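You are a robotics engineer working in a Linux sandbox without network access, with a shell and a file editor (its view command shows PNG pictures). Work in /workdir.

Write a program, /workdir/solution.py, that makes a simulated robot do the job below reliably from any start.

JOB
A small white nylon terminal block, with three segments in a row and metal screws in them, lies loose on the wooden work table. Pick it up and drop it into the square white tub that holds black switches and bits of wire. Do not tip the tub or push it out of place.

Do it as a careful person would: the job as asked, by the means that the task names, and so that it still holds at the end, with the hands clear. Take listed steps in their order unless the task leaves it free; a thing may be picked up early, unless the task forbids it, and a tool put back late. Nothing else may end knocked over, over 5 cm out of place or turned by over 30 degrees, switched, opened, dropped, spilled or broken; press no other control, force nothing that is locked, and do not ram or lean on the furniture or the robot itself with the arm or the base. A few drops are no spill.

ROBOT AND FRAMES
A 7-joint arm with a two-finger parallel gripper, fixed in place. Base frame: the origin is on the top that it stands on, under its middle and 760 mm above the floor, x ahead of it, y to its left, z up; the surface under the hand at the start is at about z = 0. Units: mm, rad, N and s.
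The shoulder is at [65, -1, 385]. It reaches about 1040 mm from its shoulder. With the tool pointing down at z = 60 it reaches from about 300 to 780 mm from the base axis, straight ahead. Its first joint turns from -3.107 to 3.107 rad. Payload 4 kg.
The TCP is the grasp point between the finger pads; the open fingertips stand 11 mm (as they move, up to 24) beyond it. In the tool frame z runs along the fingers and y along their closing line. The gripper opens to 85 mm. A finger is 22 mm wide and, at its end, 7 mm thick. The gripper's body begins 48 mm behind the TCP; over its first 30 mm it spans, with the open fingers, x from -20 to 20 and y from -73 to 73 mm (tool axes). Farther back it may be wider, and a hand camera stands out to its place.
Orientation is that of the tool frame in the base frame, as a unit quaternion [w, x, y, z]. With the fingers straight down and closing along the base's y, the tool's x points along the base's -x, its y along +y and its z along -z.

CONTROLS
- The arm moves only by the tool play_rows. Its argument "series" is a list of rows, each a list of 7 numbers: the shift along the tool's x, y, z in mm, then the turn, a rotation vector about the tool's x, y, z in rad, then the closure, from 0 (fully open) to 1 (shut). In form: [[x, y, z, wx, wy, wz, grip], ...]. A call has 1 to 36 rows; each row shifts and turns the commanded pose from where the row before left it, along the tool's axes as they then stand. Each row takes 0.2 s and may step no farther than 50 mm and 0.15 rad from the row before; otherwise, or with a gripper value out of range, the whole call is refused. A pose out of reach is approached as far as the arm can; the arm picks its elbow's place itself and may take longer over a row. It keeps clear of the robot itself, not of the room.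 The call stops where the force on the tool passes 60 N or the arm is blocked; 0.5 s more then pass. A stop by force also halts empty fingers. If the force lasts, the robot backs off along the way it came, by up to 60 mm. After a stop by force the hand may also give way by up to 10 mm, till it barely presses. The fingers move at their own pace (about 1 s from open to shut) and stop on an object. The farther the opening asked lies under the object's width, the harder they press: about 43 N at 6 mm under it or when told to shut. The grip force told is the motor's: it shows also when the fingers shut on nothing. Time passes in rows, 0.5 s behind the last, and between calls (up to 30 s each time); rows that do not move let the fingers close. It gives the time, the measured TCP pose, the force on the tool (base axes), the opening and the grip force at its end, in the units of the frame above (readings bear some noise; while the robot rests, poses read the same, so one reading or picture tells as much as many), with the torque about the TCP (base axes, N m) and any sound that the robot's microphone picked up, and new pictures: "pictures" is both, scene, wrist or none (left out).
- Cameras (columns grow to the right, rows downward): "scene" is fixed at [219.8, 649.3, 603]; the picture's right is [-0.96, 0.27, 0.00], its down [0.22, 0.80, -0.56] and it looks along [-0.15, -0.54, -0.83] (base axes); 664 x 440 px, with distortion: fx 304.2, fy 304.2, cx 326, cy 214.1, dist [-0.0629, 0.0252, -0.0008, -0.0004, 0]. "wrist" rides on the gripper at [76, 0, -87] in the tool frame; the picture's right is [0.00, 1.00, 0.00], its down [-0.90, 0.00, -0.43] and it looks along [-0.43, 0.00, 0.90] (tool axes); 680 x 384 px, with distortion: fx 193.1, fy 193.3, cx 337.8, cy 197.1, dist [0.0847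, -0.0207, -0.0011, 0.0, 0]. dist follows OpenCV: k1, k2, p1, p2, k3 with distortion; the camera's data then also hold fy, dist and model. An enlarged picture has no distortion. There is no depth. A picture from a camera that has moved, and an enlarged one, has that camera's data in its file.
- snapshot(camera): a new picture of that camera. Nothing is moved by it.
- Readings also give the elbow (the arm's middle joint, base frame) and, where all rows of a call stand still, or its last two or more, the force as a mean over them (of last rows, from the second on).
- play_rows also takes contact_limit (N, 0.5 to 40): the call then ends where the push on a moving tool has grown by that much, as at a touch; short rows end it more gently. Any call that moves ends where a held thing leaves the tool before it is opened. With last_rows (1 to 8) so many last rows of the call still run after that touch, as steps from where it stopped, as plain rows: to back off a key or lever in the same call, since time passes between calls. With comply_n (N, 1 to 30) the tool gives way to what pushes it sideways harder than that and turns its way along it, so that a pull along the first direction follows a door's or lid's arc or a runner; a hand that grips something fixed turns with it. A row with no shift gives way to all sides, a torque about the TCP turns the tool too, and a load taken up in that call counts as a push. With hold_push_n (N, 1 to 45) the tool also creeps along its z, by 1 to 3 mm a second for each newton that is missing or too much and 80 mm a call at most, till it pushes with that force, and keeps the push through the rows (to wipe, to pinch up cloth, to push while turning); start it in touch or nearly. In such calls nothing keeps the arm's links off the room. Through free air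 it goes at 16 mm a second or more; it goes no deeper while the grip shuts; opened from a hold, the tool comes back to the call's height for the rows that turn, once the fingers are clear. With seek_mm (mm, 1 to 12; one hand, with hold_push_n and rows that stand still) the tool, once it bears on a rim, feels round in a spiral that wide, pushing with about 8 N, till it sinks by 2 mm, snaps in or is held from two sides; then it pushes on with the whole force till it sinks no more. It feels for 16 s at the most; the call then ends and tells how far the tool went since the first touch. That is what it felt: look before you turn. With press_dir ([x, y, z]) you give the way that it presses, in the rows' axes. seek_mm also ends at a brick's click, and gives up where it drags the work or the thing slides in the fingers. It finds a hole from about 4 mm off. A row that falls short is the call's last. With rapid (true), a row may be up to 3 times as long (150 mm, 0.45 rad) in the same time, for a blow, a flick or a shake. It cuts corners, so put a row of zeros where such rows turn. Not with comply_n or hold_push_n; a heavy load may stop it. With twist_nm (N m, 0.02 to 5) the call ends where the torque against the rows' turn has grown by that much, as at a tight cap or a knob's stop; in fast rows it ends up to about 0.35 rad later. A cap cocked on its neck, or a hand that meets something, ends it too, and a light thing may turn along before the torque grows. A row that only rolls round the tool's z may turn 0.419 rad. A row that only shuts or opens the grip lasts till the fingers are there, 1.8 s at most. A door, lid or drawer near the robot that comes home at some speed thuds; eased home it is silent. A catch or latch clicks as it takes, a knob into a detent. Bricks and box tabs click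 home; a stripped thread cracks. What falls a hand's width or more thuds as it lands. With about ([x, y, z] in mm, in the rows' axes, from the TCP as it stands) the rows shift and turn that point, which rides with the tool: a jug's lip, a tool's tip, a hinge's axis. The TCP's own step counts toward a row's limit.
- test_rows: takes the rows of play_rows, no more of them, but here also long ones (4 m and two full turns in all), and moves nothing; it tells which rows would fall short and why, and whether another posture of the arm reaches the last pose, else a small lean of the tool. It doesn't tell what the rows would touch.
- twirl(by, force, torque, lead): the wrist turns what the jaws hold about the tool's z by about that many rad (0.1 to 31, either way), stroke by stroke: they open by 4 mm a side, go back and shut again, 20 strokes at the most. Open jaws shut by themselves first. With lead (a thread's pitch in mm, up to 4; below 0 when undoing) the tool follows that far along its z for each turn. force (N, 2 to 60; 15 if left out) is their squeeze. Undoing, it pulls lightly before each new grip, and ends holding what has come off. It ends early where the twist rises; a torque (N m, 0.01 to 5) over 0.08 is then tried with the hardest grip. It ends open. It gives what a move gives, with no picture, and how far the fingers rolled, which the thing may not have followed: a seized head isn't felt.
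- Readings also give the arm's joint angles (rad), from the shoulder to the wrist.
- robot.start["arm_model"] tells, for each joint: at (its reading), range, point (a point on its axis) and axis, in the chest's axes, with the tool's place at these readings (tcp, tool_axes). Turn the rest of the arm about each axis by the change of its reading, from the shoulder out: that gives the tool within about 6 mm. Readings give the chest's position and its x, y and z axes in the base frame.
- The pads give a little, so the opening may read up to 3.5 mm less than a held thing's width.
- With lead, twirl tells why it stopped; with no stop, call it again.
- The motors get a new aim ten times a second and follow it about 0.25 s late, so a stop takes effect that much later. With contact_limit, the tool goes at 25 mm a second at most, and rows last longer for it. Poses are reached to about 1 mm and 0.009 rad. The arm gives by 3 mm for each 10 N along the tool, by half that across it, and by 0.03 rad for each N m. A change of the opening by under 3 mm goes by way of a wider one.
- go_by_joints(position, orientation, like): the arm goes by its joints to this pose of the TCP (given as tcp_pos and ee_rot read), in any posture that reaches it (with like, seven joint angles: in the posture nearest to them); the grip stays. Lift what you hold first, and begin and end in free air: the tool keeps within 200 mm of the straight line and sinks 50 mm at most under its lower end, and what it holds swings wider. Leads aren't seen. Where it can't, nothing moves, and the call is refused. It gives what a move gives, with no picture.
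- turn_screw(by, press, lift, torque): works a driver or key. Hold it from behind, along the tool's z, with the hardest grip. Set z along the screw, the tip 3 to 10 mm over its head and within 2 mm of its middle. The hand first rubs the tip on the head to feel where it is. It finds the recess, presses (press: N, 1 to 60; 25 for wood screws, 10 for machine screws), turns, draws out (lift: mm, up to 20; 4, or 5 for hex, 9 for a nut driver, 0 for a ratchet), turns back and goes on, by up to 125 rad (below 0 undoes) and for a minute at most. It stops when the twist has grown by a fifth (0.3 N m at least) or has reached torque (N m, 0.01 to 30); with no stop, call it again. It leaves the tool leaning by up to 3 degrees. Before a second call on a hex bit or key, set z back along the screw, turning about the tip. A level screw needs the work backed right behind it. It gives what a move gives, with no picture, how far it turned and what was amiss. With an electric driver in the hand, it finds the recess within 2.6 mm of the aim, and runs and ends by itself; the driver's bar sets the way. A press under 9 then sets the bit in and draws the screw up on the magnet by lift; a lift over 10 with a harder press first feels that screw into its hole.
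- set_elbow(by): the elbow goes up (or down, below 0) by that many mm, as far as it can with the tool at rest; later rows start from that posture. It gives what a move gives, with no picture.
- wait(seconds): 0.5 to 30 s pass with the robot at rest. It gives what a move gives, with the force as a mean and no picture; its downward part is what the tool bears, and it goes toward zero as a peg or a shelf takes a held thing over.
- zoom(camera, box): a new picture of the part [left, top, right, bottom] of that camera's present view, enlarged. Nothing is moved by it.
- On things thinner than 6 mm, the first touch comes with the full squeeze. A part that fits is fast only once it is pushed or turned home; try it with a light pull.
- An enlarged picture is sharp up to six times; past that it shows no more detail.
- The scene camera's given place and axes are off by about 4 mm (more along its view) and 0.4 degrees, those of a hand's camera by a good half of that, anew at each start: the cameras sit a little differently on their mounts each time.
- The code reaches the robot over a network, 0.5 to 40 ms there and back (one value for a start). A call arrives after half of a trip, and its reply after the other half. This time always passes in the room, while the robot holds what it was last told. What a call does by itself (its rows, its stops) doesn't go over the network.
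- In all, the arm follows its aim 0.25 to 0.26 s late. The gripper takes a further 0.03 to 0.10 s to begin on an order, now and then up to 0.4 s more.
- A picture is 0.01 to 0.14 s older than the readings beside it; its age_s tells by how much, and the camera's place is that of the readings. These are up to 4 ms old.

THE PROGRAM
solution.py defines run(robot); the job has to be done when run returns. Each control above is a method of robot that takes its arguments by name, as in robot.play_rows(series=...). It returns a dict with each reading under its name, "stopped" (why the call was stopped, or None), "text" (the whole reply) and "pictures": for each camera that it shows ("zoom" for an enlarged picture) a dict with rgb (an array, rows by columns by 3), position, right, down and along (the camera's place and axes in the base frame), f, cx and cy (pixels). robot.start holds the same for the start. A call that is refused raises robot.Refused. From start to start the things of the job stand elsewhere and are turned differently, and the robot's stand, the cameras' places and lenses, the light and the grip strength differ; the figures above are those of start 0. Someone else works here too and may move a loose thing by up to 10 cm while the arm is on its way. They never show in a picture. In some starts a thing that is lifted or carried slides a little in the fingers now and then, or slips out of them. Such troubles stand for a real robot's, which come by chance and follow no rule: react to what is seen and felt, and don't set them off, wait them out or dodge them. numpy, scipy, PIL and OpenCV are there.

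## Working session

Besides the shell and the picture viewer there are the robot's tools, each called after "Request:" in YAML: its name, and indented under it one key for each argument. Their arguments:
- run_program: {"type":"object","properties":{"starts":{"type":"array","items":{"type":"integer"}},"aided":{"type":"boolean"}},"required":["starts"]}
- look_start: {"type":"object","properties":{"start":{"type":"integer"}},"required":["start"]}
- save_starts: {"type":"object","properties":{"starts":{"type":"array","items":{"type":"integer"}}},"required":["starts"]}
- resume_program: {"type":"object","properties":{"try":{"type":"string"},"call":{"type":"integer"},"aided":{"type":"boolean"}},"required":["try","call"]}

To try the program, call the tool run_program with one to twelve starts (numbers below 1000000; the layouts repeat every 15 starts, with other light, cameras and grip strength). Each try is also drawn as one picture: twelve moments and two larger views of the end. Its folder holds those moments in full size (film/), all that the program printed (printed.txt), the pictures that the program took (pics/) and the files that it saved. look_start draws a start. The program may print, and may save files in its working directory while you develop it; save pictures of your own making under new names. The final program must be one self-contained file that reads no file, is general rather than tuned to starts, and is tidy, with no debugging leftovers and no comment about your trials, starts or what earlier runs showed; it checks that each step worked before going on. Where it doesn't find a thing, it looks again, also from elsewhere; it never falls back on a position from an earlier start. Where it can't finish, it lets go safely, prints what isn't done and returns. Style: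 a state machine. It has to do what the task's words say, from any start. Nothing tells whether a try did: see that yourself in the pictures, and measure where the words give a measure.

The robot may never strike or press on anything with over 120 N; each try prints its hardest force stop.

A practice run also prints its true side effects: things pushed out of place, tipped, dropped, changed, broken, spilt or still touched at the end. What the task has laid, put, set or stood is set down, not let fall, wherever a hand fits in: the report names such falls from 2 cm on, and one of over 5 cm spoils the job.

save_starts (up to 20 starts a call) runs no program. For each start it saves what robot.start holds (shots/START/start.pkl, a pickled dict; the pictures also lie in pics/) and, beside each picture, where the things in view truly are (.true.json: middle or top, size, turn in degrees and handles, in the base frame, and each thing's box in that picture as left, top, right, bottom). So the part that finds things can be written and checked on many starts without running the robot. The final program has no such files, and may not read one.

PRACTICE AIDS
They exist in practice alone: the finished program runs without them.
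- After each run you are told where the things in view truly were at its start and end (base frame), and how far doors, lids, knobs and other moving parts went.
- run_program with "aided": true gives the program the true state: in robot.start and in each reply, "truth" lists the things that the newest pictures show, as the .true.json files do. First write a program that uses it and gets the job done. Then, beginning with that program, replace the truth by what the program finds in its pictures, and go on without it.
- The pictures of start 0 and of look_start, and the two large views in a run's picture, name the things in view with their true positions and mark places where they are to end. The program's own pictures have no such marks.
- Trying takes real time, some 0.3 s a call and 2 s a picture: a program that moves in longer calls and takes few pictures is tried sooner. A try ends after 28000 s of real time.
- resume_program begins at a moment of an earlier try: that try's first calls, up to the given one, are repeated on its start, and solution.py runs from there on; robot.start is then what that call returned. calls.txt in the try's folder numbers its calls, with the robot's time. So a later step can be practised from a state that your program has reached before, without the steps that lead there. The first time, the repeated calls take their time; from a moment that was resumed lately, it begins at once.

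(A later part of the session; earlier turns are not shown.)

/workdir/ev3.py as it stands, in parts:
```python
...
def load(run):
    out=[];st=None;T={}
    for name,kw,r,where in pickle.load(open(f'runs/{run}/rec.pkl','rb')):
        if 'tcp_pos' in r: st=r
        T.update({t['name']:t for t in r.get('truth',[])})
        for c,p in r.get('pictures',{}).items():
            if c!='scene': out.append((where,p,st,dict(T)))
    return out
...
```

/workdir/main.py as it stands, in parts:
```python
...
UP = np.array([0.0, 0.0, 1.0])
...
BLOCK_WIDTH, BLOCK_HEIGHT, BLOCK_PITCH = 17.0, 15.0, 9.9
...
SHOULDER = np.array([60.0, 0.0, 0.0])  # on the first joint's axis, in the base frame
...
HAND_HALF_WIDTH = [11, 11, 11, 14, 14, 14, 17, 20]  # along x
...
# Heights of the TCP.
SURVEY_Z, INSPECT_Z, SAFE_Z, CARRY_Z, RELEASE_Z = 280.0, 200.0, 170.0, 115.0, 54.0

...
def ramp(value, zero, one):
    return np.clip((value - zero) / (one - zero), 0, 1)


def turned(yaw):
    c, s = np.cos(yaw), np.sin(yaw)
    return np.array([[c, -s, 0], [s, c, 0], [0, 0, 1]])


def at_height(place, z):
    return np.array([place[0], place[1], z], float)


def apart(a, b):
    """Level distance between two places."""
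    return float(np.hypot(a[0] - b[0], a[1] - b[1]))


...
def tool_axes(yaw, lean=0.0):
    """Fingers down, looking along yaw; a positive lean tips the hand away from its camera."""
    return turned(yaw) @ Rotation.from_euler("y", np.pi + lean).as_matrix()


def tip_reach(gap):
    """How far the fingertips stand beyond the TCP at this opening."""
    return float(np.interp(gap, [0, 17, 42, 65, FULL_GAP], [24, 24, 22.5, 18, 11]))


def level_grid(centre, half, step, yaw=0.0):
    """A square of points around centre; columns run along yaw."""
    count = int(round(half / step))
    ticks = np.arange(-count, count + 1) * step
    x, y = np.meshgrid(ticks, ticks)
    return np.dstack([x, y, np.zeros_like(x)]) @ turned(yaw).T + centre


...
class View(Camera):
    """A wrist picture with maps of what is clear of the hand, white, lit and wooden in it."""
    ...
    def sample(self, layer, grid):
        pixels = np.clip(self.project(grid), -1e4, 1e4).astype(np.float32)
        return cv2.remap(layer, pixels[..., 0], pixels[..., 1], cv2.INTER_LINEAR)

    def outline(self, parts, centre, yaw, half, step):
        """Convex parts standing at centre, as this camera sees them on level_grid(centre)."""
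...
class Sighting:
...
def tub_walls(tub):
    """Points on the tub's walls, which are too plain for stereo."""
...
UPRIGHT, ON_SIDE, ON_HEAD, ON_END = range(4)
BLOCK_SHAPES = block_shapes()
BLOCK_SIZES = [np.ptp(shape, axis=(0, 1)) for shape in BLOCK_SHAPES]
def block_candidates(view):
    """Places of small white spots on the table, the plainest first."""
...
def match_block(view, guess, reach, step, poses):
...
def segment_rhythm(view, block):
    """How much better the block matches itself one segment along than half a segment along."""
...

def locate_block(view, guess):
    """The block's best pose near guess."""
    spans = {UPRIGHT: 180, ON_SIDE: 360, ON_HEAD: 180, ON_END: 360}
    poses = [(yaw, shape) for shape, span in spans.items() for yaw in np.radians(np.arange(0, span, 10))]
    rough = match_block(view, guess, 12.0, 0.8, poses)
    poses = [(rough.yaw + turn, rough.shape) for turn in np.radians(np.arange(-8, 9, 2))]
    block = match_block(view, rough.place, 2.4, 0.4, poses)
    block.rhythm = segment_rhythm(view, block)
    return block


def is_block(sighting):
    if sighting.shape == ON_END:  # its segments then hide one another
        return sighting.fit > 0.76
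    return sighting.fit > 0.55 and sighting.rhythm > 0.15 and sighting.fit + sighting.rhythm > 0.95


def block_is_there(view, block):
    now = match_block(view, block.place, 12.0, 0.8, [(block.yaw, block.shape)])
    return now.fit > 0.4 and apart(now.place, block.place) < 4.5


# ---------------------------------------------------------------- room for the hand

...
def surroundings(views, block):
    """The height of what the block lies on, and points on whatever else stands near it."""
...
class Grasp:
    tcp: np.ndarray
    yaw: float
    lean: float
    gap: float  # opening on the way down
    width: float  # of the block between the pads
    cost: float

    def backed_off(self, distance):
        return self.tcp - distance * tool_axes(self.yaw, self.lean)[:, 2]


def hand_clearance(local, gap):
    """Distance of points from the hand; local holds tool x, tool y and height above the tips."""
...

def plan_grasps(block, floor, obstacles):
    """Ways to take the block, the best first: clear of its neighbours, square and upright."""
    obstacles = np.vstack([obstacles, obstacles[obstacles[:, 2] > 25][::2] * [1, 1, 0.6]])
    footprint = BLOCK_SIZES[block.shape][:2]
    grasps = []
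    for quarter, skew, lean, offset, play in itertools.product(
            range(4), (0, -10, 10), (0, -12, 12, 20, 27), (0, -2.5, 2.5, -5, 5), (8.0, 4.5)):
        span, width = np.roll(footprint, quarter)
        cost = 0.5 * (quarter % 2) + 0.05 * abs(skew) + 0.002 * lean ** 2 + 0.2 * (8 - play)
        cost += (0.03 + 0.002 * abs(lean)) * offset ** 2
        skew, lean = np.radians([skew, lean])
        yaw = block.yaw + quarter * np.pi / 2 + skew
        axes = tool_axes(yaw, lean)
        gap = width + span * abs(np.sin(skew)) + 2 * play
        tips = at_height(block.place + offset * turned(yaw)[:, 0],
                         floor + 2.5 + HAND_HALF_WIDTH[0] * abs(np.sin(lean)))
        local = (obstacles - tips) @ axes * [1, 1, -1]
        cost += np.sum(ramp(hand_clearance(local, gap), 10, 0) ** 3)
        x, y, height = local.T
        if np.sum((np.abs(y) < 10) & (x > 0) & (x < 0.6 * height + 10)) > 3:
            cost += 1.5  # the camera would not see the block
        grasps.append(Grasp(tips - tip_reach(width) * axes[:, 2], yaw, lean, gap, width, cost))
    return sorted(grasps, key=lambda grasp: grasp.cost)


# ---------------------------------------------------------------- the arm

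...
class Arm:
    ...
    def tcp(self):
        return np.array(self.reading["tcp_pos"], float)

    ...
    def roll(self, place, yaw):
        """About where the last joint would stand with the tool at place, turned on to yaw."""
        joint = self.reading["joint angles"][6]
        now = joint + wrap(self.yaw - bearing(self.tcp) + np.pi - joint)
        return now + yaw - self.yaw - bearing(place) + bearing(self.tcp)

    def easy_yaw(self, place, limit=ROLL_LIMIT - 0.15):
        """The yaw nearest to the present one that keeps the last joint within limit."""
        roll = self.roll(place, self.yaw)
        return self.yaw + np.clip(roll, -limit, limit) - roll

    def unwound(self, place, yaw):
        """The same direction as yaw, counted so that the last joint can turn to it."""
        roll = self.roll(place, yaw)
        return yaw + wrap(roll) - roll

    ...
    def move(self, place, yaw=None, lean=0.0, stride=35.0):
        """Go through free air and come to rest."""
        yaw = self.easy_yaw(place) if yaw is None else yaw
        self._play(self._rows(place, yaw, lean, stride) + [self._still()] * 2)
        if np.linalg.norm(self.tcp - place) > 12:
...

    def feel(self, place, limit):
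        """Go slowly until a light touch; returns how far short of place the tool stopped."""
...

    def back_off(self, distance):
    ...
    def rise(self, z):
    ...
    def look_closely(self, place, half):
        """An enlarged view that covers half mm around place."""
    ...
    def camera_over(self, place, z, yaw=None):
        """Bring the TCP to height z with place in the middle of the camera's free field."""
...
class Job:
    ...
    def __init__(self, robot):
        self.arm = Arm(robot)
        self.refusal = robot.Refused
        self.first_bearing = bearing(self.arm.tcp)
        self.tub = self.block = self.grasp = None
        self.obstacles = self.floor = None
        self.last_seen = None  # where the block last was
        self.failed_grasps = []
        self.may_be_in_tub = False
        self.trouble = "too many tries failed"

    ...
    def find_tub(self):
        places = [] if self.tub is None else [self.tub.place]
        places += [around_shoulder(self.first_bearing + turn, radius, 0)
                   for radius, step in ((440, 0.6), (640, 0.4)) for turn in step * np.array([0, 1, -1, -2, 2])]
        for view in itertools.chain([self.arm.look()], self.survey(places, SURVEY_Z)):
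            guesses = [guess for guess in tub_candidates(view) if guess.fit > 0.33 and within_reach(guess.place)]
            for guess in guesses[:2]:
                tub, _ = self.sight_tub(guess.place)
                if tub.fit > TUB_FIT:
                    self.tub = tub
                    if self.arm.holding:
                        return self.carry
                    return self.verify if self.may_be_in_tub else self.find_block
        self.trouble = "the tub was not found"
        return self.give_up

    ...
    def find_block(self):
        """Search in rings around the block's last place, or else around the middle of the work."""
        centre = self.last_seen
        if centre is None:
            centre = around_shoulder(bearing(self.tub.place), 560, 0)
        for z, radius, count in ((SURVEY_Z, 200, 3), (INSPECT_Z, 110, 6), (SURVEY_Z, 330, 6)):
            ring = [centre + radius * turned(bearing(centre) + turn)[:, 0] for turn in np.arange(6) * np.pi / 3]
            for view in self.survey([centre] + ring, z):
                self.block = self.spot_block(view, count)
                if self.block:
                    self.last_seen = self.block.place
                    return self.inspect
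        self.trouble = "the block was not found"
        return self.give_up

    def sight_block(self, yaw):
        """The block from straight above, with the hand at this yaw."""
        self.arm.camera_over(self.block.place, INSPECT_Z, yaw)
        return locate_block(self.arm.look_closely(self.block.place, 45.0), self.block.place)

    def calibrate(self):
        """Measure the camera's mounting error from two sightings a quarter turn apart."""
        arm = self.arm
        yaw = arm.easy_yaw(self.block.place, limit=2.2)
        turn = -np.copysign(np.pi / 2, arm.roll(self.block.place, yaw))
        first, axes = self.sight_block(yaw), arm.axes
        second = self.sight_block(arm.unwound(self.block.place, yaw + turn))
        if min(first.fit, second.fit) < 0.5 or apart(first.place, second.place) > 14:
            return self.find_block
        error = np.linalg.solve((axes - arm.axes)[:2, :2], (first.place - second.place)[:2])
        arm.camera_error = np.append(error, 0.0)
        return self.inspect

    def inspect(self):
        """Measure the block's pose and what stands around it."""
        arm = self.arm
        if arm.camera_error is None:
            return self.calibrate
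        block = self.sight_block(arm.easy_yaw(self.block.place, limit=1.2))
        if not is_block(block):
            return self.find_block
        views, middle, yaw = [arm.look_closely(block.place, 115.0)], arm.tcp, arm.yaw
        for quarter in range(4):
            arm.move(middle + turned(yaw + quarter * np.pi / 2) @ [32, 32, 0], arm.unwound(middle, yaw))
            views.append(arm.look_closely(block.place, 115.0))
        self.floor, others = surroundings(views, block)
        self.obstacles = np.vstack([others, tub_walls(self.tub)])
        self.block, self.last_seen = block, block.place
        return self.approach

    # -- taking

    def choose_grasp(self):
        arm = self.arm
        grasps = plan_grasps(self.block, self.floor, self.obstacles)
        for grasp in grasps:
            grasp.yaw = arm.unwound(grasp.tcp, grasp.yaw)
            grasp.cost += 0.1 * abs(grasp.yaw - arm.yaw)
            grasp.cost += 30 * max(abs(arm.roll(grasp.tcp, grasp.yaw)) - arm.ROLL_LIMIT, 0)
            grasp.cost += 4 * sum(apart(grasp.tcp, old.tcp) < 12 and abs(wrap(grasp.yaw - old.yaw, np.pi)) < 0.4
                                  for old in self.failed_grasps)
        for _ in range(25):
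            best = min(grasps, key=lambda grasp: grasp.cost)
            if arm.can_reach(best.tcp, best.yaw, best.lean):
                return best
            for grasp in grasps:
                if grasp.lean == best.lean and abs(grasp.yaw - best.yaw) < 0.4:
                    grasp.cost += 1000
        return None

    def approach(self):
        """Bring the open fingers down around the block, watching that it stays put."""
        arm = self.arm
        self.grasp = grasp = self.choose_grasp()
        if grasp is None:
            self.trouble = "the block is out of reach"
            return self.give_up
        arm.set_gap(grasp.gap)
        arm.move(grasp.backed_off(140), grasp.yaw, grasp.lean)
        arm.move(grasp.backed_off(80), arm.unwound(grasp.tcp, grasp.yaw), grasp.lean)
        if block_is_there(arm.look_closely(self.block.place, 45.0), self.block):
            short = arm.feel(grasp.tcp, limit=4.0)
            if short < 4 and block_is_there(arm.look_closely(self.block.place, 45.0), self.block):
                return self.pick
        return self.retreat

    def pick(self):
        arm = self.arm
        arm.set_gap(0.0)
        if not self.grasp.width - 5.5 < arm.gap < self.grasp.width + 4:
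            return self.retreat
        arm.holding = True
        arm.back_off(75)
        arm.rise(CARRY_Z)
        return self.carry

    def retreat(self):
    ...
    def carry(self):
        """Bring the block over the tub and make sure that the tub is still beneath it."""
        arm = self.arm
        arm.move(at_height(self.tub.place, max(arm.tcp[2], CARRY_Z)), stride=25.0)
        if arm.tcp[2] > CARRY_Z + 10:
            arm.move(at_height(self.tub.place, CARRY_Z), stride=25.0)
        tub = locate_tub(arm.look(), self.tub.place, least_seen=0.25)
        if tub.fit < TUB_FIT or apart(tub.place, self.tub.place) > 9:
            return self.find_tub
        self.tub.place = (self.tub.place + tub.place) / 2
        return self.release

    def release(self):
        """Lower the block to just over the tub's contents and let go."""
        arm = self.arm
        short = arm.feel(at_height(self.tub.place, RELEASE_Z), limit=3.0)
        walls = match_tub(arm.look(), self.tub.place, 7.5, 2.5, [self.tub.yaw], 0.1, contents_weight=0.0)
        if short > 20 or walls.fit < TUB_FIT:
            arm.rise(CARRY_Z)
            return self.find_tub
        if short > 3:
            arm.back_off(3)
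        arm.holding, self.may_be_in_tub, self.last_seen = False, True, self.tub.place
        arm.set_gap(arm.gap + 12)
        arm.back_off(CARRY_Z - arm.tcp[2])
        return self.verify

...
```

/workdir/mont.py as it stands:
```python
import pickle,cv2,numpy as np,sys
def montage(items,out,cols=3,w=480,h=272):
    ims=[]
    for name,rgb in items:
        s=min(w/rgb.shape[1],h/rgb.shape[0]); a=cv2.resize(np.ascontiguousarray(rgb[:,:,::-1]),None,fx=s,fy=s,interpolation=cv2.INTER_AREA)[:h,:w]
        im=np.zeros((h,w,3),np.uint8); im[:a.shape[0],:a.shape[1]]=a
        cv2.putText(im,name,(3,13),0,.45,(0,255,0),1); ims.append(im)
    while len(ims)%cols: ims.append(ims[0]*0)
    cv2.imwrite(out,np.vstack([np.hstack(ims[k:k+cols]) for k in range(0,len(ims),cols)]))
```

Request:
run_program:
  starts: [32,34,37,40,41,45]
  aided: true

```text
start 32: the program ran to its end; ended at 481 s after 267 calls; force stops 0; side effects: none; picture: runs/010_start32/film.png
truly, at the start (base frame, mm): three-way nylon terminal strip middle [373.0, 526.0, 8.0], turned 151.0 degrees; white parts tub middle [174.0, 392.0, 34.0], turned -128.0 degrees; black three-way adapter middle [62.0, 363.0, 18.0], turned -123.0 degrees; black flat plug middle [84.0, 387.0, 7.0], turned -145.0 degrees; black extension lead middle [33.0, 354.0, 3.0]; white three-way adapter middle [88.0, 333.0, 17.0], turned -117.0 degrees; dimmer slider middle [-70.0, 283.0, 34.0], slid to 18.4 (shut 0.0, open 40.0); thin black wire middle [185.0, 396.0, 17.0]; clear lamp flex middle [122.0, 311.0, 15.0]; grey cord sleeve middle [73.0, 294.0, 5.0], turned -134.0 degrees; rocker switch middle [170.0, 356.0, 9.0], turned -149.0 degrees; braided sleeving middle [100.0, 301.0, 6.0]; small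 black terminal block middle [151.0, 339.0, 3.0], turned 128.0 degrees; translucent connector housing middle [137.0, 323.0, 5.0], turned -94.0 degrees; foot dimmer middle [-72.0, 258.0, 15.0], turned -176.0 degrees; white lamp holder middle [63.0, 246.0, 19.0], turned 39.0 degrees
truly, at the end (base frame, mm): three-way nylon terminal strip middle [380.0, 515.0, 9.0], turned -89.0 degrees; white parts tub middle [174.0, 392.0, 34.0], turned -128.0 degrees; thick grey cable middle [310.0, 409.0, 7.0]; thick white cable middle [277.0, 426.0, 5.0]; stripped grey cable end middle [293.0, 519.0, 4.0], turned 123.0 degrees; stripped white cable end middle [373.0, 421.0, 4.0], turned 178.0 degrees; stripped grey cable end middle [400.0, 438.0, 4.0], turned 177.0 degrees; stripped white cable end middle [215.0, 532.0, 4.0], turned 147.0 degrees; thin black wire middle [185.0, 396.0, 17.0]; thin tan wire middle [146.0, 415.0, 15.0]; ochre wire middle [152.0, 395.0, 11.0]; blue sorting tub middle [346.0, 665.0, 25.0], turned -135.0 degrees; push switch middle [145.0, 382.0, 10.0], turned -103.0 degrees; frosted box lid middle [373.0, 274.0, 6.0], turned -140.0 degrees; cream plug middle [194.0, 300.0, 7.0], turned -106.0 degrees; cream plug cover middle [197.0, 267.0, 9.0], turned -133.0 degrees
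truly, parts that move: dimmer slider slides from 0 (shut) to 40 (open) mm: 18.4 at the start, 18.4 to 18.4 on the way, 18.4 at the end
9 [(27, 9.0, 98), (27, 9.0, 98), (15, 8.0, 0), (27, 8.0, 0), (27, 8.0, 0), (30, 8.0, 0), (27, 8.0, 0), (17, 8.0, 0), (17, 9.0, 98)]

start 34: the program ran to its end; ended at 493 s after 270 calls; force stops 0; side effects: terminal tipped; picture: runs/010_start34/film.png
truly, at the start (base frame, mm): three-way nylon terminal strip middle [361.0, 516.0, 8.0], turned -171.0 degrees; white parts tub middle [174.0, 392.0, 34.0], turned -128.0 degrees; blackened bulb middle [508.0, 221.0, 88.0], turned -135.0 degrees; thick grey cable middle [310.0, 409.0, 7.0]; thick white cable middle [277.0, 426.0, 5.0]; frosted box lid middle [373.0, 274.0, 6.0], turned -140.0 degrees; stripped grey cable end middle [295.0, 518.0, 4.0], turned 119.0 degrees; thin black wire middle [185.0, 396.0, 17.0]; brown batten lamp holder middle [508.0, 221.0, 33.0], turned -135.0 degrees; grey spade connector middle [200.0, 389.0, 4.0], turned -115.0 degrees; plug contact middle [195.0, 408.0, 4.0], turned -39.0 degrees; grey spade connector middle [191.0, 379.0, 4.0], turned 168.0 degrees; thin red-brown wire middle [181.0, 361.0, 12.0]; neon indicator lamp middle [185.0, 360.0, 6.0], turned 92.0 degrees; plug contact middle [178.0, 392.0, 4.0], turned -165.0 degrees; lever switch middle [168.0, 417.0, 9.0], turned 65.0 degrees
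truly, at the end (base frame, mm): three-way nylon terminal strip middle [425.0, 457.0, 9.0], turned 127.0 degrees; white parts tub middle [174.0, 392.0, 34.0], turned -128.0 degrees; stripped white cable end middle [373.0, 422.0, 4.0], turned 177.0 degrees; stripped grey cable end middle [398.0, 439.0, 4.0], turned 177.0 degrees; thick grey cable middle [312.0, 408.0, 7.0]; thick white cable middle [276.0, 423.0, 5.0]; stripped grey cable end middle [302.0, 514.0, 4.0], turned 120.0 degrees; frosted box lid middle [374.0, 274.0, 6.0], turned -141.0 degrees; blackened bulb middle [508.0, 221.0, 88.0], turned -135.0 degrees; thin black wire middle [185.0, 396.0, 17.0]; neon indicator lamp middle [185.0, 360.0, 6.0], turned 92.0 degrees; lever switch middle [168.0, 417.0, 9.0], turned 65.0 degrees; stripped white cable end middle [215.0, 528.0, 4.0], turned 147.0 degrees; cream plug middle [194.0, 300.0, 7.0], turned -106.0 degrees; rocker switch middle [170.0, 356.0, 9.0], turned -149.0 degrees; insulating disc middle [157.0, 419.0, 13.0], turned -129.0 degrees
truly, parts that move: glands drawer slides from 0 (shut) to 125 (open) mm: 0 at the start, 0 to 0 on the way, 0 at the end; bolts drawer slides from 0 (shut) to 125 (open) mm: 0 at the start, 0 to 0 on the way, 0 at the end; ferrules drawer slides from 0 (shut) to 125 (open) mm: 0 at the start, 0 to 0 on the way, 0 at the end; knobs drawer slides from 0 (shut) to 125 (open) mm: 0 at the start, 0 to 0 on the way, 0 at the end; washers drawer slides from 0 (shut) to 125 (open) mm: 0 at the start, 0 to 0 on the way, 0 at the end; clips drawer slides from 0 (shut) to 125 (open) mm: 0 at the start, 0 to 0 on the way, 0 at the end
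9 [(27, 8.0, 0), (27, 12.0, 21), (30, 14.0, 90), (15, 11.0, 161), (17, 12.0, 102), (15, 9.0, 98), (27, 8.0, 0), (17, 14.0, 26), (17, 9.0, 90)]

start 37: the program ran to its end; ended at 483 s after 267 calls; force stops 0; side effects: none; picture: runs/010_start37/film.png
truly, at the start (base frame, mm): three-way nylon terminal strip middle [630.0, 168.0, 8.0], turned 99.0 degrees; white parts tub middle [400.0, 154.0, 34.0], turned -173.0 degrees; thin black wire middle [411.0, 149.0, 17.0]; insulating disc middle [407.0, 185.0, 13.0], turned -174.0 degrees; thin tan wire middle [397.0, 190.0, 15.0]; lever switch middle [414.0, 176.0, 9.0], turned 20.0 degrees; ochre wire middle [387.0, 171.0, 11.0]; yellow wire middle [400.0, 192.0, 5.0]; push switch middle [373.0, 168.0, 10.0], turned -148.0 degrees; yellow wire middle [384.0, 173.0, 7.0]; rocker switch middle [372.0, 131.0, 9.0], turned 166.0 degrees; screw connector middle [409.0, 118.0, 5.0], turned -169.0 degrees; thick white cable middle [497.0, 105.0, 5.0]; neon indicator lamp middle [385.0, 124.0, 6.0], turned 47.0 degrees; grey spade connector middle [357.0, 181.0, 4.0], turned -83.0 degrees; white three-way adapter middle [298.0, 173.0, 17.0], turned -162.0 degrees
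truly, at the end (base frame, mm): three-way nylon terminal strip middle [632.0, 171.0, 9.0], turned -149.0 degrees; white parts tub middle [400.0, 154.0, 34.0], turned -173.0 degrees; stripped grey cable end middle [575.0, 157.0, 4.0], turned 75.0 degrees; stripped white cable end middle [528.0, 223.0, 4.0], turned 102.0 degrees; thick white cable middle [497.0, 105.0, 5.0]; thick grey cable middle [508.0, 70.0, 7.0]; thin black wire middle [411.0, 149.0, 17.0]; lever switch middle [414.0, 176.0, 9.0], turned 20.0 degrees; blue sorting tub middle [715.0, 225.0, 25.0], turned 180.0 degrees; stripped white cable end middle [562.0, 34.0, 3.0], turned 132.0 degrees; stripped grey cable end middle [593.0, 29.0, 4.0], turned 132.0 degrees; neon indicator lamp middle [385.0, 124.0, 6.0], turned 47.0 degrees; rocker switch middle [372.0, 131.0, 9.0], turned 166.0 degrees; black flat plug middle [333.0, 214.0, 7.0], turned 170.0 degrees; cream plug middle [349.0, 75.0, 7.0], turned -151.0 degrees; translucent connector housing middle [326.0, 132.0, 5.0], turned -139.0 degrees
9 [(27, 8.0, 180), (27, 8.0, 0), (17, 8.0, 0), (15, 9.0, 90), (15, 9.0, 98), (15, 8.0, 0), (28, 8.0, 0), (27, 9.0, 98), (15, 9.0, 98)]

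start 40: the program ran to its end; ended at 509 s after 269 calls; force stops 0; side effects: none; picture: runs/010_start40/film.png
truly, at the start (base frame, mm): three-way nylon terminal strip middle [387.0, 508.0, 8.0], turned -36.0 degrees; white parts tub middle [174.0, 392.0, 34.0], turned -128.0 degrees; thick grey cable middle [310.0, 409.0, 7.0]; thick white cable middle [277.0, 426.0, 5.0]; blackened bulb middle [508.0, 221.0, 88.0], turned -135.0 degrees; stripped grey cable end middle [294.0, 518.0, 4.0], turned 119.0 degrees; frosted box lid middle [373.0, 275.0, 6.0], turned -140.0 degrees; thin black wire middle [185.0, 396.0, 17.0]; grey spade connector middle [200.0, 389.0, 4.0], turned -115.0 degrees; screw connector middle [205.0, 373.0, 5.0], turned -124.0 degrees; plug contact middle [200.0, 419.0, 4.0], turned -35.0 degrees; plug contact middle [195.0, 408.0, 4.0], turned -39.0 degrees; grey spade connector middle [191.0, 379.0, 4.0], turned 168.0 degrees; thin red-brown wire middle [181.0, 361.0, 12.0]; lever switch middle [168.0, 417.0, 9.0], turned 65.0 degrees; neon indicator lamp middle [184.0, 360.0, 6.0], turned 92.0 degrees
truly, at the end (base frame, mm): three-way nylon terminal strip middle [352.0, 495.0, 8.0], turned 155.0 degrees; white parts tub middle [174.0, 392.0, 34.0], turned -128.0 degrees; thick white cable middle [276.0, 426.0, 5.0]; thick grey cable middle [310.0, 409.0, 7.0]; stripped grey cable end middle [294.0, 518.0, 4.0], turned 119.0 degrees; stripped white cable end middle [374.0, 420.0, 3.0], turned 177.0 degrees; thin black wire middle [185.0, 396.0, 17.0]; stripped grey cable end middle [400.0, 438.0, 4.0], turned 177.0 degrees; stripped white cable end middle [215.0, 532.0, 4.0], turned 147.0 degrees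; lever switch middle [168.0, 417.0, 9.0], turned 65.0 degrees; screw connector middle [205.0, 373.0, 5.0], turned -124.0 degrees; insulating disc middle [157.0, 419.0, 13.0], turned -129.0 degrees; thin tan wire middle [146.0, 415.0, 15.0]; neon indicator lamp middle [184.0, 360.0, 6.0], turned 92.0 degrees; ochre wire middle [152.0, 395.0, 11.0]; rocker switch middle [170.0, 356.0, 9.0], turned -149.0 degrees
truly, parts that move: roses drawer slides from 0 (shut) to 125 (open) mm: 0 at the start, 0 to 0 on the way, 0 at the end
9 [(17, 8.0, 0), (27, 8.0, 0), (27, 9.0, 98), (27, 8.0, 0), (27, 8.0, 0), (17, 14.0, 90), (15, 10.0, 20), (17, 8.0, 0), (17, 8.0, 180)]

start 41: the program ran to its end; ended at 480 s after 267 calls; force stops 0; side effects: none; picture: runs/010_start41/film.png
truly, at the start (base frame, mm): three-way nylon terminal strip middle [599.0, 268.0, 8.0], turned 137.0 degrees; white parts tub middle [400.0, 154.0, 34.0], turned -173.0 degrees; black three-way adapter middle [301.0, 213.0, 18.0], turned -168.0 degrees; black flat plug middle [333.0, 214.0, 7.0], turned 170.0 degrees; black extension lead middle [274.0, 227.0, 3.0]; dimmer slider middle [151.0, 250.0, 34.0], slid to 18.4 (shut 0.0, open 40.0); white three-way adapter middle [298.0, 173.0, 17.0], turned -162.0 degrees; thin black wire middle [411.0, 149.0, 17.0]; foot dimmer middle [131.0, 233.0, 15.0], turned 139.0 degrees; grey cord sleeve middle [259.0, 156.0, 5.0], turned -179.0 degrees; clear lamp flex middle [306.0, 133.0, 15.0]; braided sleeving middle [283.0, 142.0, 6.0]; rocker switch middle [372.0, 132.0, 9.0], turned 166.0 degrees; medium black terminal block middle [270.0, 142.0, 7.0], turned -178.0 degrees; small black terminal block middle [347.0, 133.0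, 3.0], turned 83.0 degrees; translucent connector housing middle [326.0, 132.0, 5.0], turned -139.0 degrees
truly, at the end (base frame, mm): three-way nylon terminal strip middle [488.0, 245.0, 8.0], turned 14.0 degrees; white parts tub middle [400.0, 154.0, 34.0], turned -173.0 degrees; thin tan wire middle [397.0, 190.0, 15.0]; insulating disc middle [407.0, 185.0, 13.0], turned -174.0 degrees; ochre wire middle [387.0, 171.0, 11.0]; lever switch middle [414.0, 176.0, 9.0], turned 20.0 degrees; thin black wire middle [411.0, 149.0, 17.0]; yellow wire middle [384.0, 173.0, 7.0]; push switch middle [373.0, 168.0, 10.0], turned -148.0 degrees; black flat plug middle [333.0, 214.0, 7.0], turned 170.0 degrees; black three-way adapter middle [301.0, 213.0, 18.0], turned -168.0 degrees; plug contact middle [392.0, 167.0, 4.0], turned -120.0 degrees; plug contact middle [427.0, 151.0, 4.0], turned -84.0 degrees; plug contact middle [403.0, 151.0, 4.0], turned 150.0 degrees; white three-way adapter middle [298.0, 173.0, 17.0], turned -162.0 degrees; thin red-brown wire middle [383.0, 128.0, 12.0]
truly, parts that move: dimmer slider slides from 0 (shut) to 40 (open) mm: 18.4 at the start, 18.4 to 18.4 on the way, 18.4 at the end
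9 [(16, 8.0, 0), (17, 12.0, 19), (30, 8.0, 0), (27, 8.0, 0), (27, 8.0, 180), (17, 13.0, 20), (30, 9.0, 90), (28, 9.0, 98), (29, 8.0, 180)]

start 45: the program ran to its end; ended at 459 s after 256 calls; force stops 0; side effects: cable grey was pushed out of place; picture: runs/010_start45/film.png
truly, at the start (base frame, mm): three-way nylon terminal strip middle [266.0, 595.0, 8.0], turned 69.0 degrees; white parts tub middle [209.0, 357.0, 34.0], turned -128.0 degrees; black three-way adapter middle [97.0, 328.0, 18.0], turned -123.0 degrees; black flat plug middle [119.0, 352.0, 7.0], turned -145.0 degrees; white three-way adapter middle [123.0, 298.0, 17.0], turned -117.0 degrees; ochre wire middle [188.0, 359.0, 11.0]; push switch middle [180.0, 347.0, 10.0], turned -103.0 degrees; thin black wire middle [220.0, 361.0, 17.0]; lever switch middle [203.0, 382.0, 9.0], turned 65.0 degrees; black extension lead middle [68.0, 319.0, 3.0]; rocker switch middle [205.0, 321.0, 9.0], turned -149.0 degrees; clear lamp flex middle [158.0, 276.0, 15.0]; neon indicator lamp middle [220.0, 325.0, 6.0], turned 92.0 degrees; translucent connector housing middle [172.0, 288.0, 5.0], turned -94.0 degrees; dimmer slider middle [-35.0, 248.0, 34.0], slid to 18.4 (shut 0.0, open 40.0); braided sleeving middle [135.0, 265.0, 6.0]
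truly, at the end (base frame, mm): three-way nylon terminal strip middle [295.0, 437.0, 9.0], turned -74.0 degrees; white parts tub middle [209.0, 357.0, 34.0], turned -128.0 degrees; thin black wire middle [220.0, 361.0, 17.0]; insulating disc middle [193.0, 383.0, 13.0], turned -129.0 degrees; lever switch middle [203.0, 382.0, 9.0], turned 65.0 degrees; thin tan wire middle [181.0, 380.0, 15.0]; plug contact middle [252.0, 356.0, 5.0], turned -127.0 degrees; plug contact middle [230.0, 373.0, 4.0], turned -39.0 degrees; thin red-brown wire middle [216.0, 326.0, 12.0]; grey spade connector middle [235.0, 354.0, 4.0], turned -115.0 degrees; ochre wire middle [188.0, 359.0, 11.0]; plug contact middle [213.0, 357.0, 4.0], turned -165.0 degrees; grey spade connector middle [227.0, 344.0, 4.0], turned 168.0 degrees; screw connector middle [241.0, 338.0, 5.0], turned -124.0 degrees; yellow wire middle [184.0, 359.0, 7.0]; plug contact middle [194.0, 360.0, 4.0], turned -75.0 degrees
truly, parts that move: dimmer slider slides from 0 (shut) to 40 (open) mm: 18.4 at the start, 18.4 to 18.4 on the way, 18.4 at the end
9 [(0, 8.0, 0), (17, 10.0, 13), (17, 14.0, 90), (15, 9.0, 98), (28, 9.0, 98), (27, 14.0, 90), (7, 9.0, 98), (-1, 9.0, 98), (-1, 9.0, 98)]
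```

```bash
cd /workdir; ls -la runs/010*/drops.pkl; cat > dr.py <<'E'
import pickle,glob,sys
from main import *
from mont import montage
def V(k):
    p=dict(k['pic']); p['rgb']=cv2.imdecode(k['png'],1)
    v=View(p,k['tcp'],k['axes'],k['gap'])
    v.eye-=k['axes']@k['err']; return v
def drops():
    for f in sorted(glob.glob('runs/010*/drops.pkl')):
        for i,d in enumerate(pickle.load(open(f,'rb'))):
            yield f"{f.split('/')[1][9:]}.{i}",d
def show(v,c,b=None,half=32,step=.32):
    im=np.ascontiguousarray(v.sample(v.rgb,level_grid(c,half,step)).astype(np.uint8))
    if b is not None:
        o=v.outline(BLOCK_SHAPES[b.shape],b.place,b.yaw,half,step).astype(np.uint8)
        cs,_=cv2.findContours(o,cv2.RETR_EXTERNAL,cv2.CHAIN_APPROX_NONE,offset=tuple(int(round(x)) for x in (b.place-c)[:2]/step))
        cv2.drawContours(im,cs,-1,(255,0,0) if not is_block(b) else (0,90,255),1)
    return im
if __name__=='__main__':
    ims=[]
    for n,d in drops():
        v=V(d['close']); c=at_height(d['T']['centre'],7.5); b=locate_block(v,d['guess'])
        ims.append((f"{n} {b.fit:.2f} {b.rhythm:.2f} s{b.shape} e{apart(b.place,c):.0f}",show(v,c,b)))
    montage(ims,'pics/a.png',9,200,200)
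E
python3 dr.py
```

```text
-rw-r--r-- 1 agent agent 25973643 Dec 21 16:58 runs/010_start32/drops.pkl
-rw-r--r-- 1 agent agent 27806137 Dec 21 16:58 runs/010_start34/drops.pkl
-rw-r--r-- 1 agent agent 29531106 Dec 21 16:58 runs/010_start37/drops.pkl
-rw-r--r-- 1 agent agent 26698368 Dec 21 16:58 runs/010_start40/drops.pkl
-rw-r--r-- 1 agent agent 29321854 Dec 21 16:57 runs/010_start41/drops.pkl
-rw-r--r-- 1 agent agent 28511325 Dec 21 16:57 runs/010_start45/drops.pkl
```

View /workdir/pics/a.png

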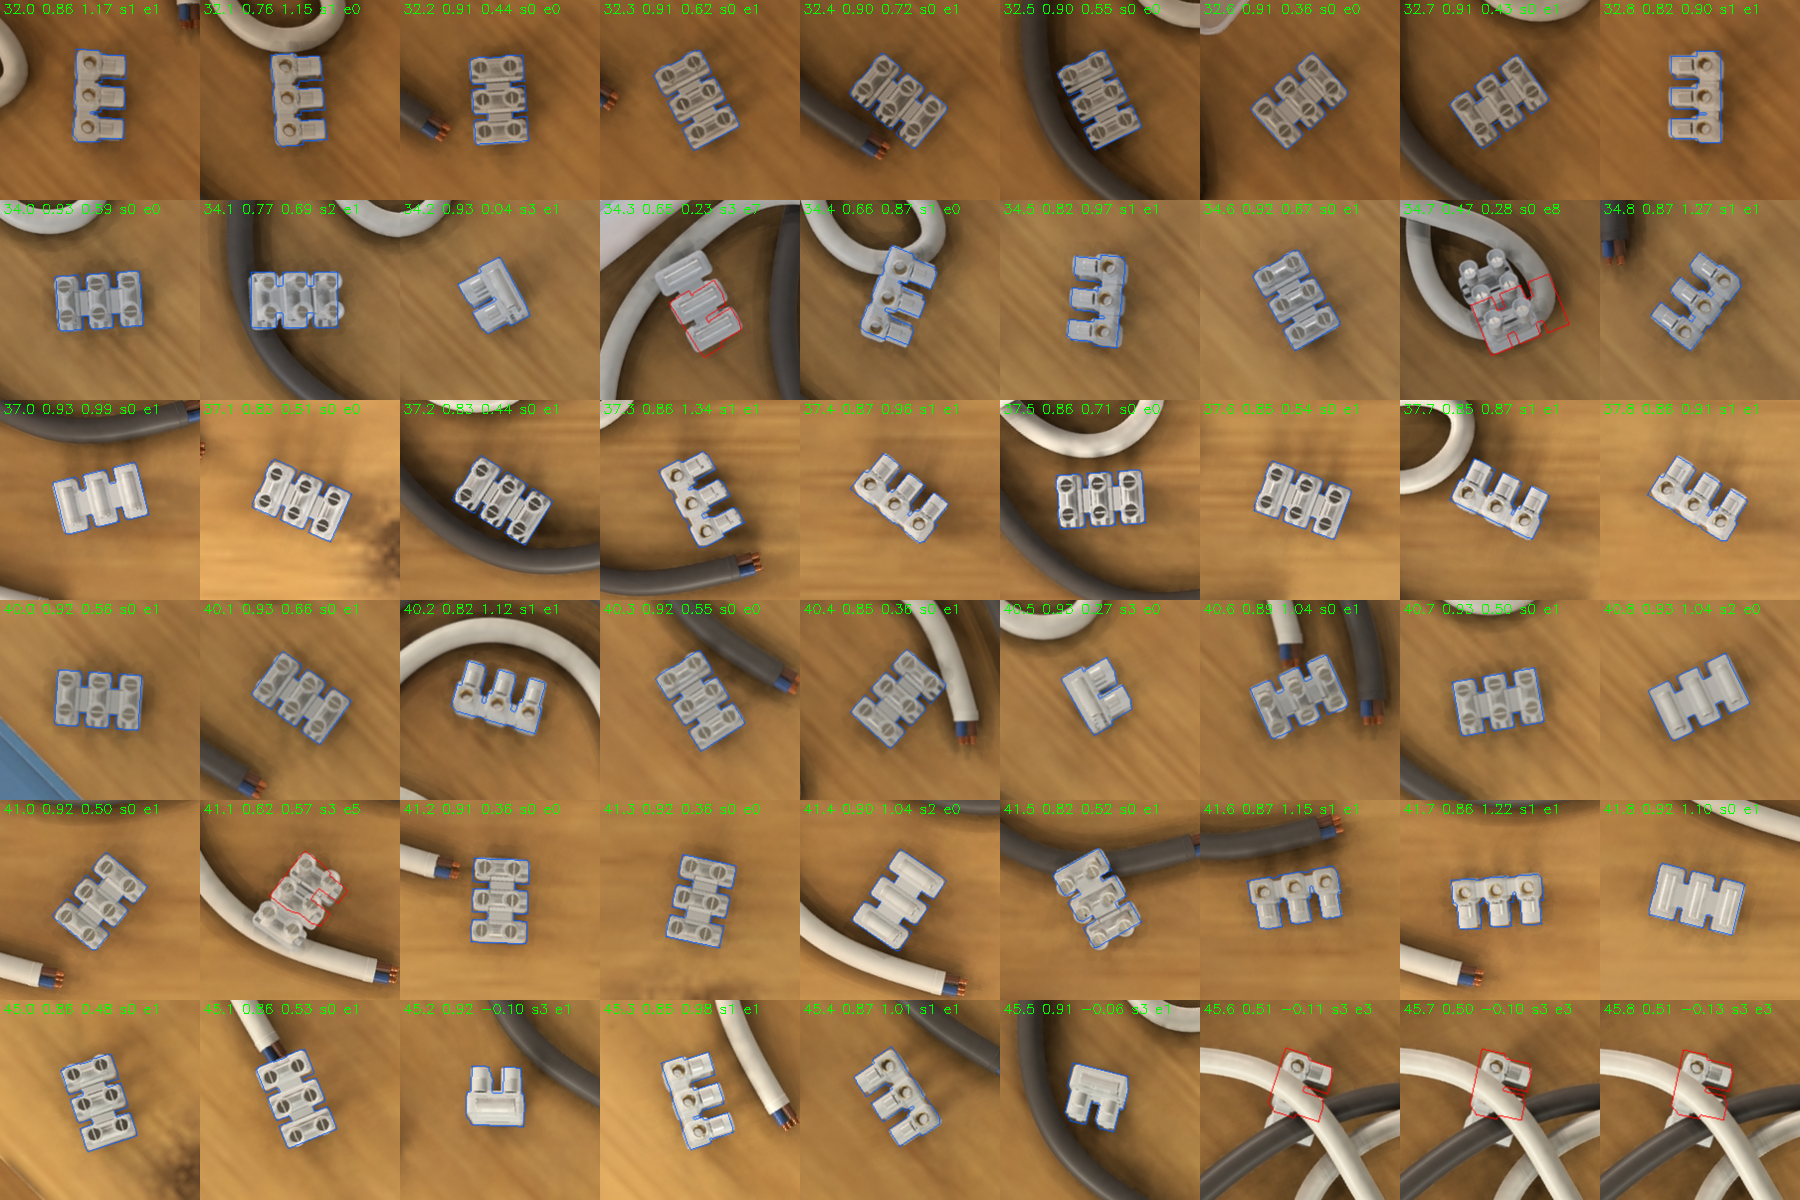

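```bash
cd /workdir; python3 - <<'E'
s=open('main.py').read()
def between(a,b,new):
    global s
    i=s.index(a); j=s.index(b,i); s=s[:i]+new+s[j:]
between('def locate_block','def block_is_there','''def fit_shape(view, guess, shape):
    """The best pose near guess of the block lying in one way."""
    yaws = np.radians(np.arange(0, 360 if shape in (ON_SIDE, ON_END) else 180, 10))
    rough = match_block(view, guess, 12.0, 0.8, [(yaw, shape) for yaw in yaws])
    yaws = rough.yaw + np.radians(np.arange(-8, 9, 2))
    block = match_block(view, rough.place, 2.4, 0.4, [(yaw, shape) for yaw in yaws])
    block.rhythm = segment_rhythm(view, block)
    return block


def is_block(sighting):
    if sighting.shape == ON_END:  # its segments then hide one another
        return sighting.fit > 0.78
    return sighting.fit > 0.5 and sighting.rhythm > 0.15 and sighting.fit + sighting.rhythm > 0.95


def locate_block(view, guess):
    """The block's pose near guess, or None if what lies there is something else."""
    sightings = [fit_shape(view, guess, shape) for shape in range(len(BLOCK_SHAPES))]
    return max(filter(is_block, sightings), key=lambda sighting: sighting.fit, default=None)


''')
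open('main.py','w').write(s)
E
cat > dr2.py <<'E'
from dr import *
ranks=[]
for n,d in drops():
    v=V(d['close']); c=at_height(d['T']['centre'],7.5); b=locate_block(v,d['guess'])
    a=V(d['after'][0]); C=[g for g in block_candidates(a) if 200<apart(g,SHOULDER)<820 and apart(g,d['tub'][0])>41]
    r=[i for i,g in enumerate(C) if apart(g,c)<13]; ranks.append(r[0] if r else -1)
    if b is None or b.fit<.75 or not r or r[0]>1:
        print(n,'rank',r,[(s.shape,round(s.fit,2),round(s.rhythm,2),round(apart(s.place,c))) for s in (fit_shape(v,d['guess'],k) for k in range(4))])
    if n=='45.5':
        views=[V(k) for k in d['stereo']]; fl,o=surroundings(views,b); g=plan_grasps(b,fl,o)[0]; print(b,fl,g,d['T'])
print(ranks)
E
python3 dr2.py; grep -c . runs/010_start45/calls.txt
```

```text
34.3 rank [1] [(0, 0.64, 0.75, 1), (1, 0.52, 0.71, 1), (2, 0.66, 0.75, 1), (3, 0.65, 0.23, 7)]
34.4 rank [0] [(0, 0.62, 0.79, 1), (1, 0.66, 0.87, 0), (2, 0.63, 0.83, 1), (3, 0.68, -0.03, 6)]
34.7 rank [0] [(0, 0.47, 0.28, 8), (1, 0.43, 0.67, 2), (2, 0.47, 0.27, 8), (3, 0.41, 0.27, 7)]
40.0 rank [] [(0, 0.92, 0.56, 1), (1, 0.75, 0.69, 1), (2, 0.91, 0.69, 1), (3, 0.71, 0.22, 5)]
40.2 rank [2] [(0, 0.76, 1.12, 1), (1, 0.82, 1.12, 1), (2, 0.78, 1.07, 0), (3, 0.77, 0.1, 4)]
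41.1 rank [0] [(0, 0.59, 0.52, 1), (1, 0.49, 0.5, 0), (2, 0.6, 0.61, 1), (3, 0.62, 0.57, 5)]
Sighting(place=array([305.98938   , 442.53473564,   7.5       ]), yaw=np.float64(1.8151424220741028), fit=0.9148910641670227, shape=3, rhythm=-0.06353644840419292) 0.0 Grasp(tcp=array([305.05493818, 455.89787621,  28.87805208]), yaw=np.float64(1.6406094968746698), lean=np.float64(0.47123889803846897), gap=np.float64(28.604722665003955), width=np.float64(17.0), cost=np.float64(17.739184742574587)) {'name': 'three-way nylon terminal strip', 'centre': [307.0, 442.0, 14.0], 'size': [27.0, 17.0, 15.0], 'yaw': -75.0, 'tilt': 90, 'foot_top_z': [0.0, 27.0]}
45.6 rank [1] [(0, 0.45, 0.26, 1), (1, 0.51, 0.15, 1), (2, 0.45, 0.22, 1), (3, 0.51, -0.11, 3)]
45.7 rank [1] [(0, 0.45, 0.25, 1), (1, 0.51, 0.17, 1), (2, 0.44, 0.24, 2), (3, 0.5, -0.1, 3)]
45.8 rank [1] [(0, 0.44, 0.21, 1), (1, 0.5, 0.1, 1), (2, 0.44, 0.21, 1), (3, 0.51, -0.13, 3)]
[0, 1, 0, 0, 0, 0, 0, 0, 0, 0, 0, 0, 1, 0, 0, 0, 0, 0, 0, 0, 0, 0, 0, 0, 0, 0, 0, -1, 0, 2, 0, 0, 0, 0, 0, 0, 0, 0, 0, 0, 0, 0, 0, 0, 0, 0, 0, 0, 0, 0, 0, 1, 1, 1]
256
```

```bash
cd /workdir; python3 - <<'E'
s=open('main.py').read()
def rep(a,b):
    global s
    assert s.count(a)==1,(s.count(a),a)
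    s=s.replace(a,b)
def between(a,b,new):
    global s
    i=s.index(a); j=s.index(b,i); s=s[:i]+new+s[j:]
between('def locate_block','# ---------------------------------------------------------------- room','''def locate_block(view, guess):
    """The block's likeliest pose near guess."""
    sightings = [fit_shape(view, guess, shape) for shape in range(len(BLOCK_SHAPES))]
    return max(sightings, key=lambda sighting: (is_block(sighting), sighting.fit))


def block_is_there(view, block):
    now = match_block(view, block.place, 12.0, 0.8, [(block.yaw, block.shape)])
    return now.fit > 0.45 * block.fit and apart(now.place, block.place) < 4.5


''')
rep("    width: float  # of the block between the pads\n","    width: float  # of the block between the pads\n    depth: float  # of the fingertips below the block's top\n")
between('def plan_grasps','# ---------------------------------------------------------------- the arm','''def plan_grasps(block, obstacles):
    """Ways to take the block, costed to favour those that are clear, deep, square and upright."""
    obstacles = np.vstack([obstacles, obstacles[obstacles[:, 2] > 25][::2] * [1, 1, 0.6]])
    *footprint, tallness = BLOCK_SIZES[block.shape]
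    top = block.place[2] - BLOCK_HEIGHT / 2 + tallness
    grasps = []
    for quarter, skew, lean, offset, play, shallow in itertools.product(
            range(4), (0, -10, 10), (0, -12, 12, 20, 27), (0, -2.5, 2.5, -5, 5), (8.0, 4.5), (0, 1)):
        span, width = np.roll(footprint, quarter)
        depth = 10.0 if shallow else tallness - 2.5
        cost = 0.5 * (quarter % 2) + 0.05 * abs(skew) + 0.002 * lean ** 2 + 0.2 * (8 - play)
        cost += (0.03 + 0.002 * abs(lean)) * offset ** 2 + 2.0 * shallow
        skew, lean = np.radians([skew, lean])
        yaw = block.yaw + quarter * np.pi / 2 + skew
        axes = tool_axes(yaw, lean)
        gap = width + span * abs(np.sin(skew)) + 2 * play
        tips = at_height(block.place + offset * turned(yaw)[:, 0],
                         top - depth + HAND_HALF_WIDTH[0] * abs(np.sin(lean)))
        local = (obstacles - tips) @ axes * [1, 1, -1]
        cost += np.sum(ramp(hand_clearance(local, gap), 10, 0) ** 3)
        x, y, height = local.T
        if np.sum((np.abs(y) < 10) & (x > 0) & (x < 0.6 * height + 10)) > 3:
            cost += 1.5  # the camera would not see the block
        grasps.append(Grasp(tips - tip_reach(width) * axes[:, 2], yaw, lean, gap, width, depth, cost))
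    return grasps


''')
rep('''        self.obstacles = self.floor = None
''','''        self.obstacles = None
        self.overhang = 0.0  # of the held block below the fingertips
''')
between('    def sight_block','    # -- taking','''    def sight_block(self, yaw):
        """The block from straight above, with the hand at this yaw; None if it has gone."""
        self.arm.camera_over(self.block.place, INSPECT_Z, yaw)
        block = locate_block(self.arm.look_closely(self.block.place, 45.0), self.block.place)
        return block if is_block(block) or block.fit > 0.8 else None

    def calibrate(self):
        """Measure the camera's mounting error from two sightings a quarter turn apart."""
        arm, place = self.arm, self.block.place
        yaw = arm.easy_yaw(place, limit=2.2)
        turn = -np.copysign(np.pi / 2, arm.roll(place, yaw))
        first = self.sight_block(yaw)
        first_axes = arm.axes
        second = self.sight_block(arm.unwound(place, yaw + turn))
        if first is None or second is None or apart(first.place, second.place) > 14:
            return self.find_block
        error = np.linalg.solve((first_axes - arm.axes)[:2, :2], (first.place - second.place)[:2])
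        arm.camera_error = np.append(error, 0.0)
        return self.inspect

    def inspect(self):
        """Measure the block's pose and what stands around it."""
        arm = self.arm
        block = self.sight_block(arm.easy_yaw(self.block.place, limit=1.2))
        if block is None:
            return self.find_block
        views, middle, yaw = [arm.look_closely(block.place, 115.0)], arm.tcp, arm.yaw
        for quarter in range(4):
            arm.move(middle + turned(yaw + quarter * np.pi / 2) @ [32, 32, 0], arm.unwound(middle, yaw))
            views.append(arm.look_closely(block.place, 115.0))
        floor, others = surroundings(views, block)
        block.place = block.place + floor * UP
        self.block, self.obstacles = block, np.vstack([others, tub_walls(self.tub)])
        return self.approach

''')
rep('''                    return self.inspect
        self.trouble''','''                    return self.calibrate if self.arm.camera_error is None else self.inspect
        self.trouble''')
rep("plan_grasps(self.block, self.floor, self.obstacles)","plan_grasps(self.block, self.obstacles)")
rep('''            if short < 4 and block_is_there(arm.look_closely(self.block.place, 45.0), self.block):
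                return self.pick
''','''            if short < grasp.depth - 5 and block_is_there(arm.look_closely(self.block.place, 45.0), self.block):
                if arm.reading["stopped"]:
                    arm.back_off(1.5)
                self.overhang = BLOCK_SIZES[self.block.shape][2] - grasp.depth + short
                return self.pick
''')
rep("self.grasp.width - 5.5 < arm.gap","self.grasp.width - 4.5 < arm.gap")
rep('''        arm.rise(CARRY_Z)
        return self.carry
''','''        return self.carry
''')
rep('''        arm.move(at_height(self.tub.place, max(arm.tcp[2], CARRY_Z)), stride=25.0)
        if arm.tcp[2] > CARRY_Z + 10:
            arm.move(at_height(self.tub.place, CARRY_Z), stride=25.0)
''','''        z = CARRY_Z + self.overhang
        arm.rise(z)
        arm.move(at_height(self.tub.place, max(arm.tcp[2], z)), stride=25.0)
        if arm.tcp[2] > z + 10:
            arm.move(at_height(self.tub.place, z), stride=25.0)
''')
rep("arm.feel(at_height(self.tub.place, RELEASE_Z), limit=3.0)","arm.feel(at_height(self.tub.place, RELEASE_Z + self.overhang), limit=3.0)")
rep("SURVEY_Z, INSPECT_Z, SAFE_Z, CARRY_Z, RELEASE_Z = 280.0, 200.0, 170.0, 115.0, 54.0","SURVEY_Z, INSPECT_Z, SAFE_Z, CARRY_Z, RELEASE_Z = 280.0, 200.0, 170.0, 112.0, 51.0")
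open('main.py','w').write(s)
E
cat ev4.py | head -30
cat > dr3.py <<'E'
from dr import *
import time
for n,d in drops():
    v=V(d['close']); b=locate_block(v,d['guess'])
    if not is_block(b): continue
    t=time.time(); views=[V(k) for k in d['stereo']]; fl,o=surroundings(views,b); b.place=b.place+fl*UP
    o=np.vstack([o,tub_walls(Sighting(*d['tub'],1))]); t1=time.time()
    g=min(plan_grasps(b,o),key=lambda g:g.cost)
    if g.cost>2 or fl>0: print(n,f"s{b.shape} top{d['T']['foot_top_z'][1]:.0f} floor{fl:.1f} cost{g.cost:.1f} w{g.width:.0f} gap{g.gap:.0f} lean{np.degrees(g.lean):.0f} depth{g.depth:.0f} t{t1-t:.1f}+{time.time()-t1:.1f}")
E
python3 dr3.py
```

```text
from ev3 import *
import main
def samples():
    for f in sorted(glob.glob('runs/006*/rec.pkl')):
        st=None;T={}
        for name,kw,r,where in pickle.load(open(f,'rb')):
            if 'tcp_pos' in r: st=r
            T.update({t['name']:t for t in r.get('truth',[])})
            if 'guess' in kw: yield f[9:16],mk(r['pictures']['zoom'],st),kw['guess'],apart(kw['guess'],T[B]['centre'])<15
    for name,tag,pic,st,T in logs():
        if tag in('survey_b','b150z','tumble250z','tumble130z'): yield name[4:],mk(pic,st),at_height(T[B]['centre'],7.5),True
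    for run in glob.glob('runs/005*'):
        for w,p,st,T in load(run[5:]):
            if 'sight_block' in w: yield run[9:],mk(p,st),at_height(T[B]['centre'],7.5),True
if __name__=='__main__':
    R=[]
    for n,v,g,ok in samples():
        b=locate_block(v,g); e=locate_block(v,g,shapes=(ON_END,))
        R.append((n,ok,b,e.fit,[v.sample(v.rgb,level_grid(b.place+4*UP,20,.25,b.yaw+d)) for d in np.radians([-4,0,4])]))
    pickle.dump(R,open('R.pkl','wb'))
    F=sorted([r for r in R if not r[1]],key=lambda r:-r[2].fit-r[2].rhythm)[:16]; G=sorted([r for r in R if r[1]],key=lambda r:r[2].rhythm+r[2].fit)[:8]
    montage([(f'f{r[2].fit:.2f} r{r[2].rhythm:.2f} e{r[3]:.2f}',r[4][1].astype(np.uint8)) for r in F+G],'pics/a.png',8,161,161)
    print(len(R),sum(r[1] for r in R),'false max fit',sorted(round(r[2].fit,2) for r in R if not r[1])[-8:],'end',sorted(round(r[3],2) for r in R if not r[1])[-5:])
Still running in the background as job /tmp/bash_jobs.1000/13f0d453642d (pid 1122).
```

```bash
cat /tmp/bash_jobs.1000/13f0d453642d/stdout | tail -n +22; nproc; uptime; ps aux --sort=-%cpu | head -4 | cut -c1-150
```

```text
    montage([(f'f{r[2].fit:.2f} r{r[2].rhythm:.2f} e{r[3]:.2f}',r[4][1].astype(np.uint8)) for r in F+G],'pics/a.png',8,161,161)
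    print(len(R),sum(r[1] for r in R),'false max fit',sorted(round(r[2].fit,2) for r in R if not r[1])[-8:],'end',sorted(round(r[3],2) for r in R if not r[1])[-5:])
2
 17:16:56 up 32 min,  0 users,  load average: 1.61, 1.22, 1.12
USER       PID %CPU %MEM    VSZ   RSS TTY      STAT START   TIME COMMAND
agent     1260 14.2  0.1   7112  4212 ?        R    17:16   0:00 ps aux --sort=-%cpu
root         1  0.7  0.2  62244 11028 ?        S<Ll 16:44   0:15 /process_api --firecracker-init --addr 0.0.0.0:2024 --max-ws-buffer-size 32768 --bloc
```

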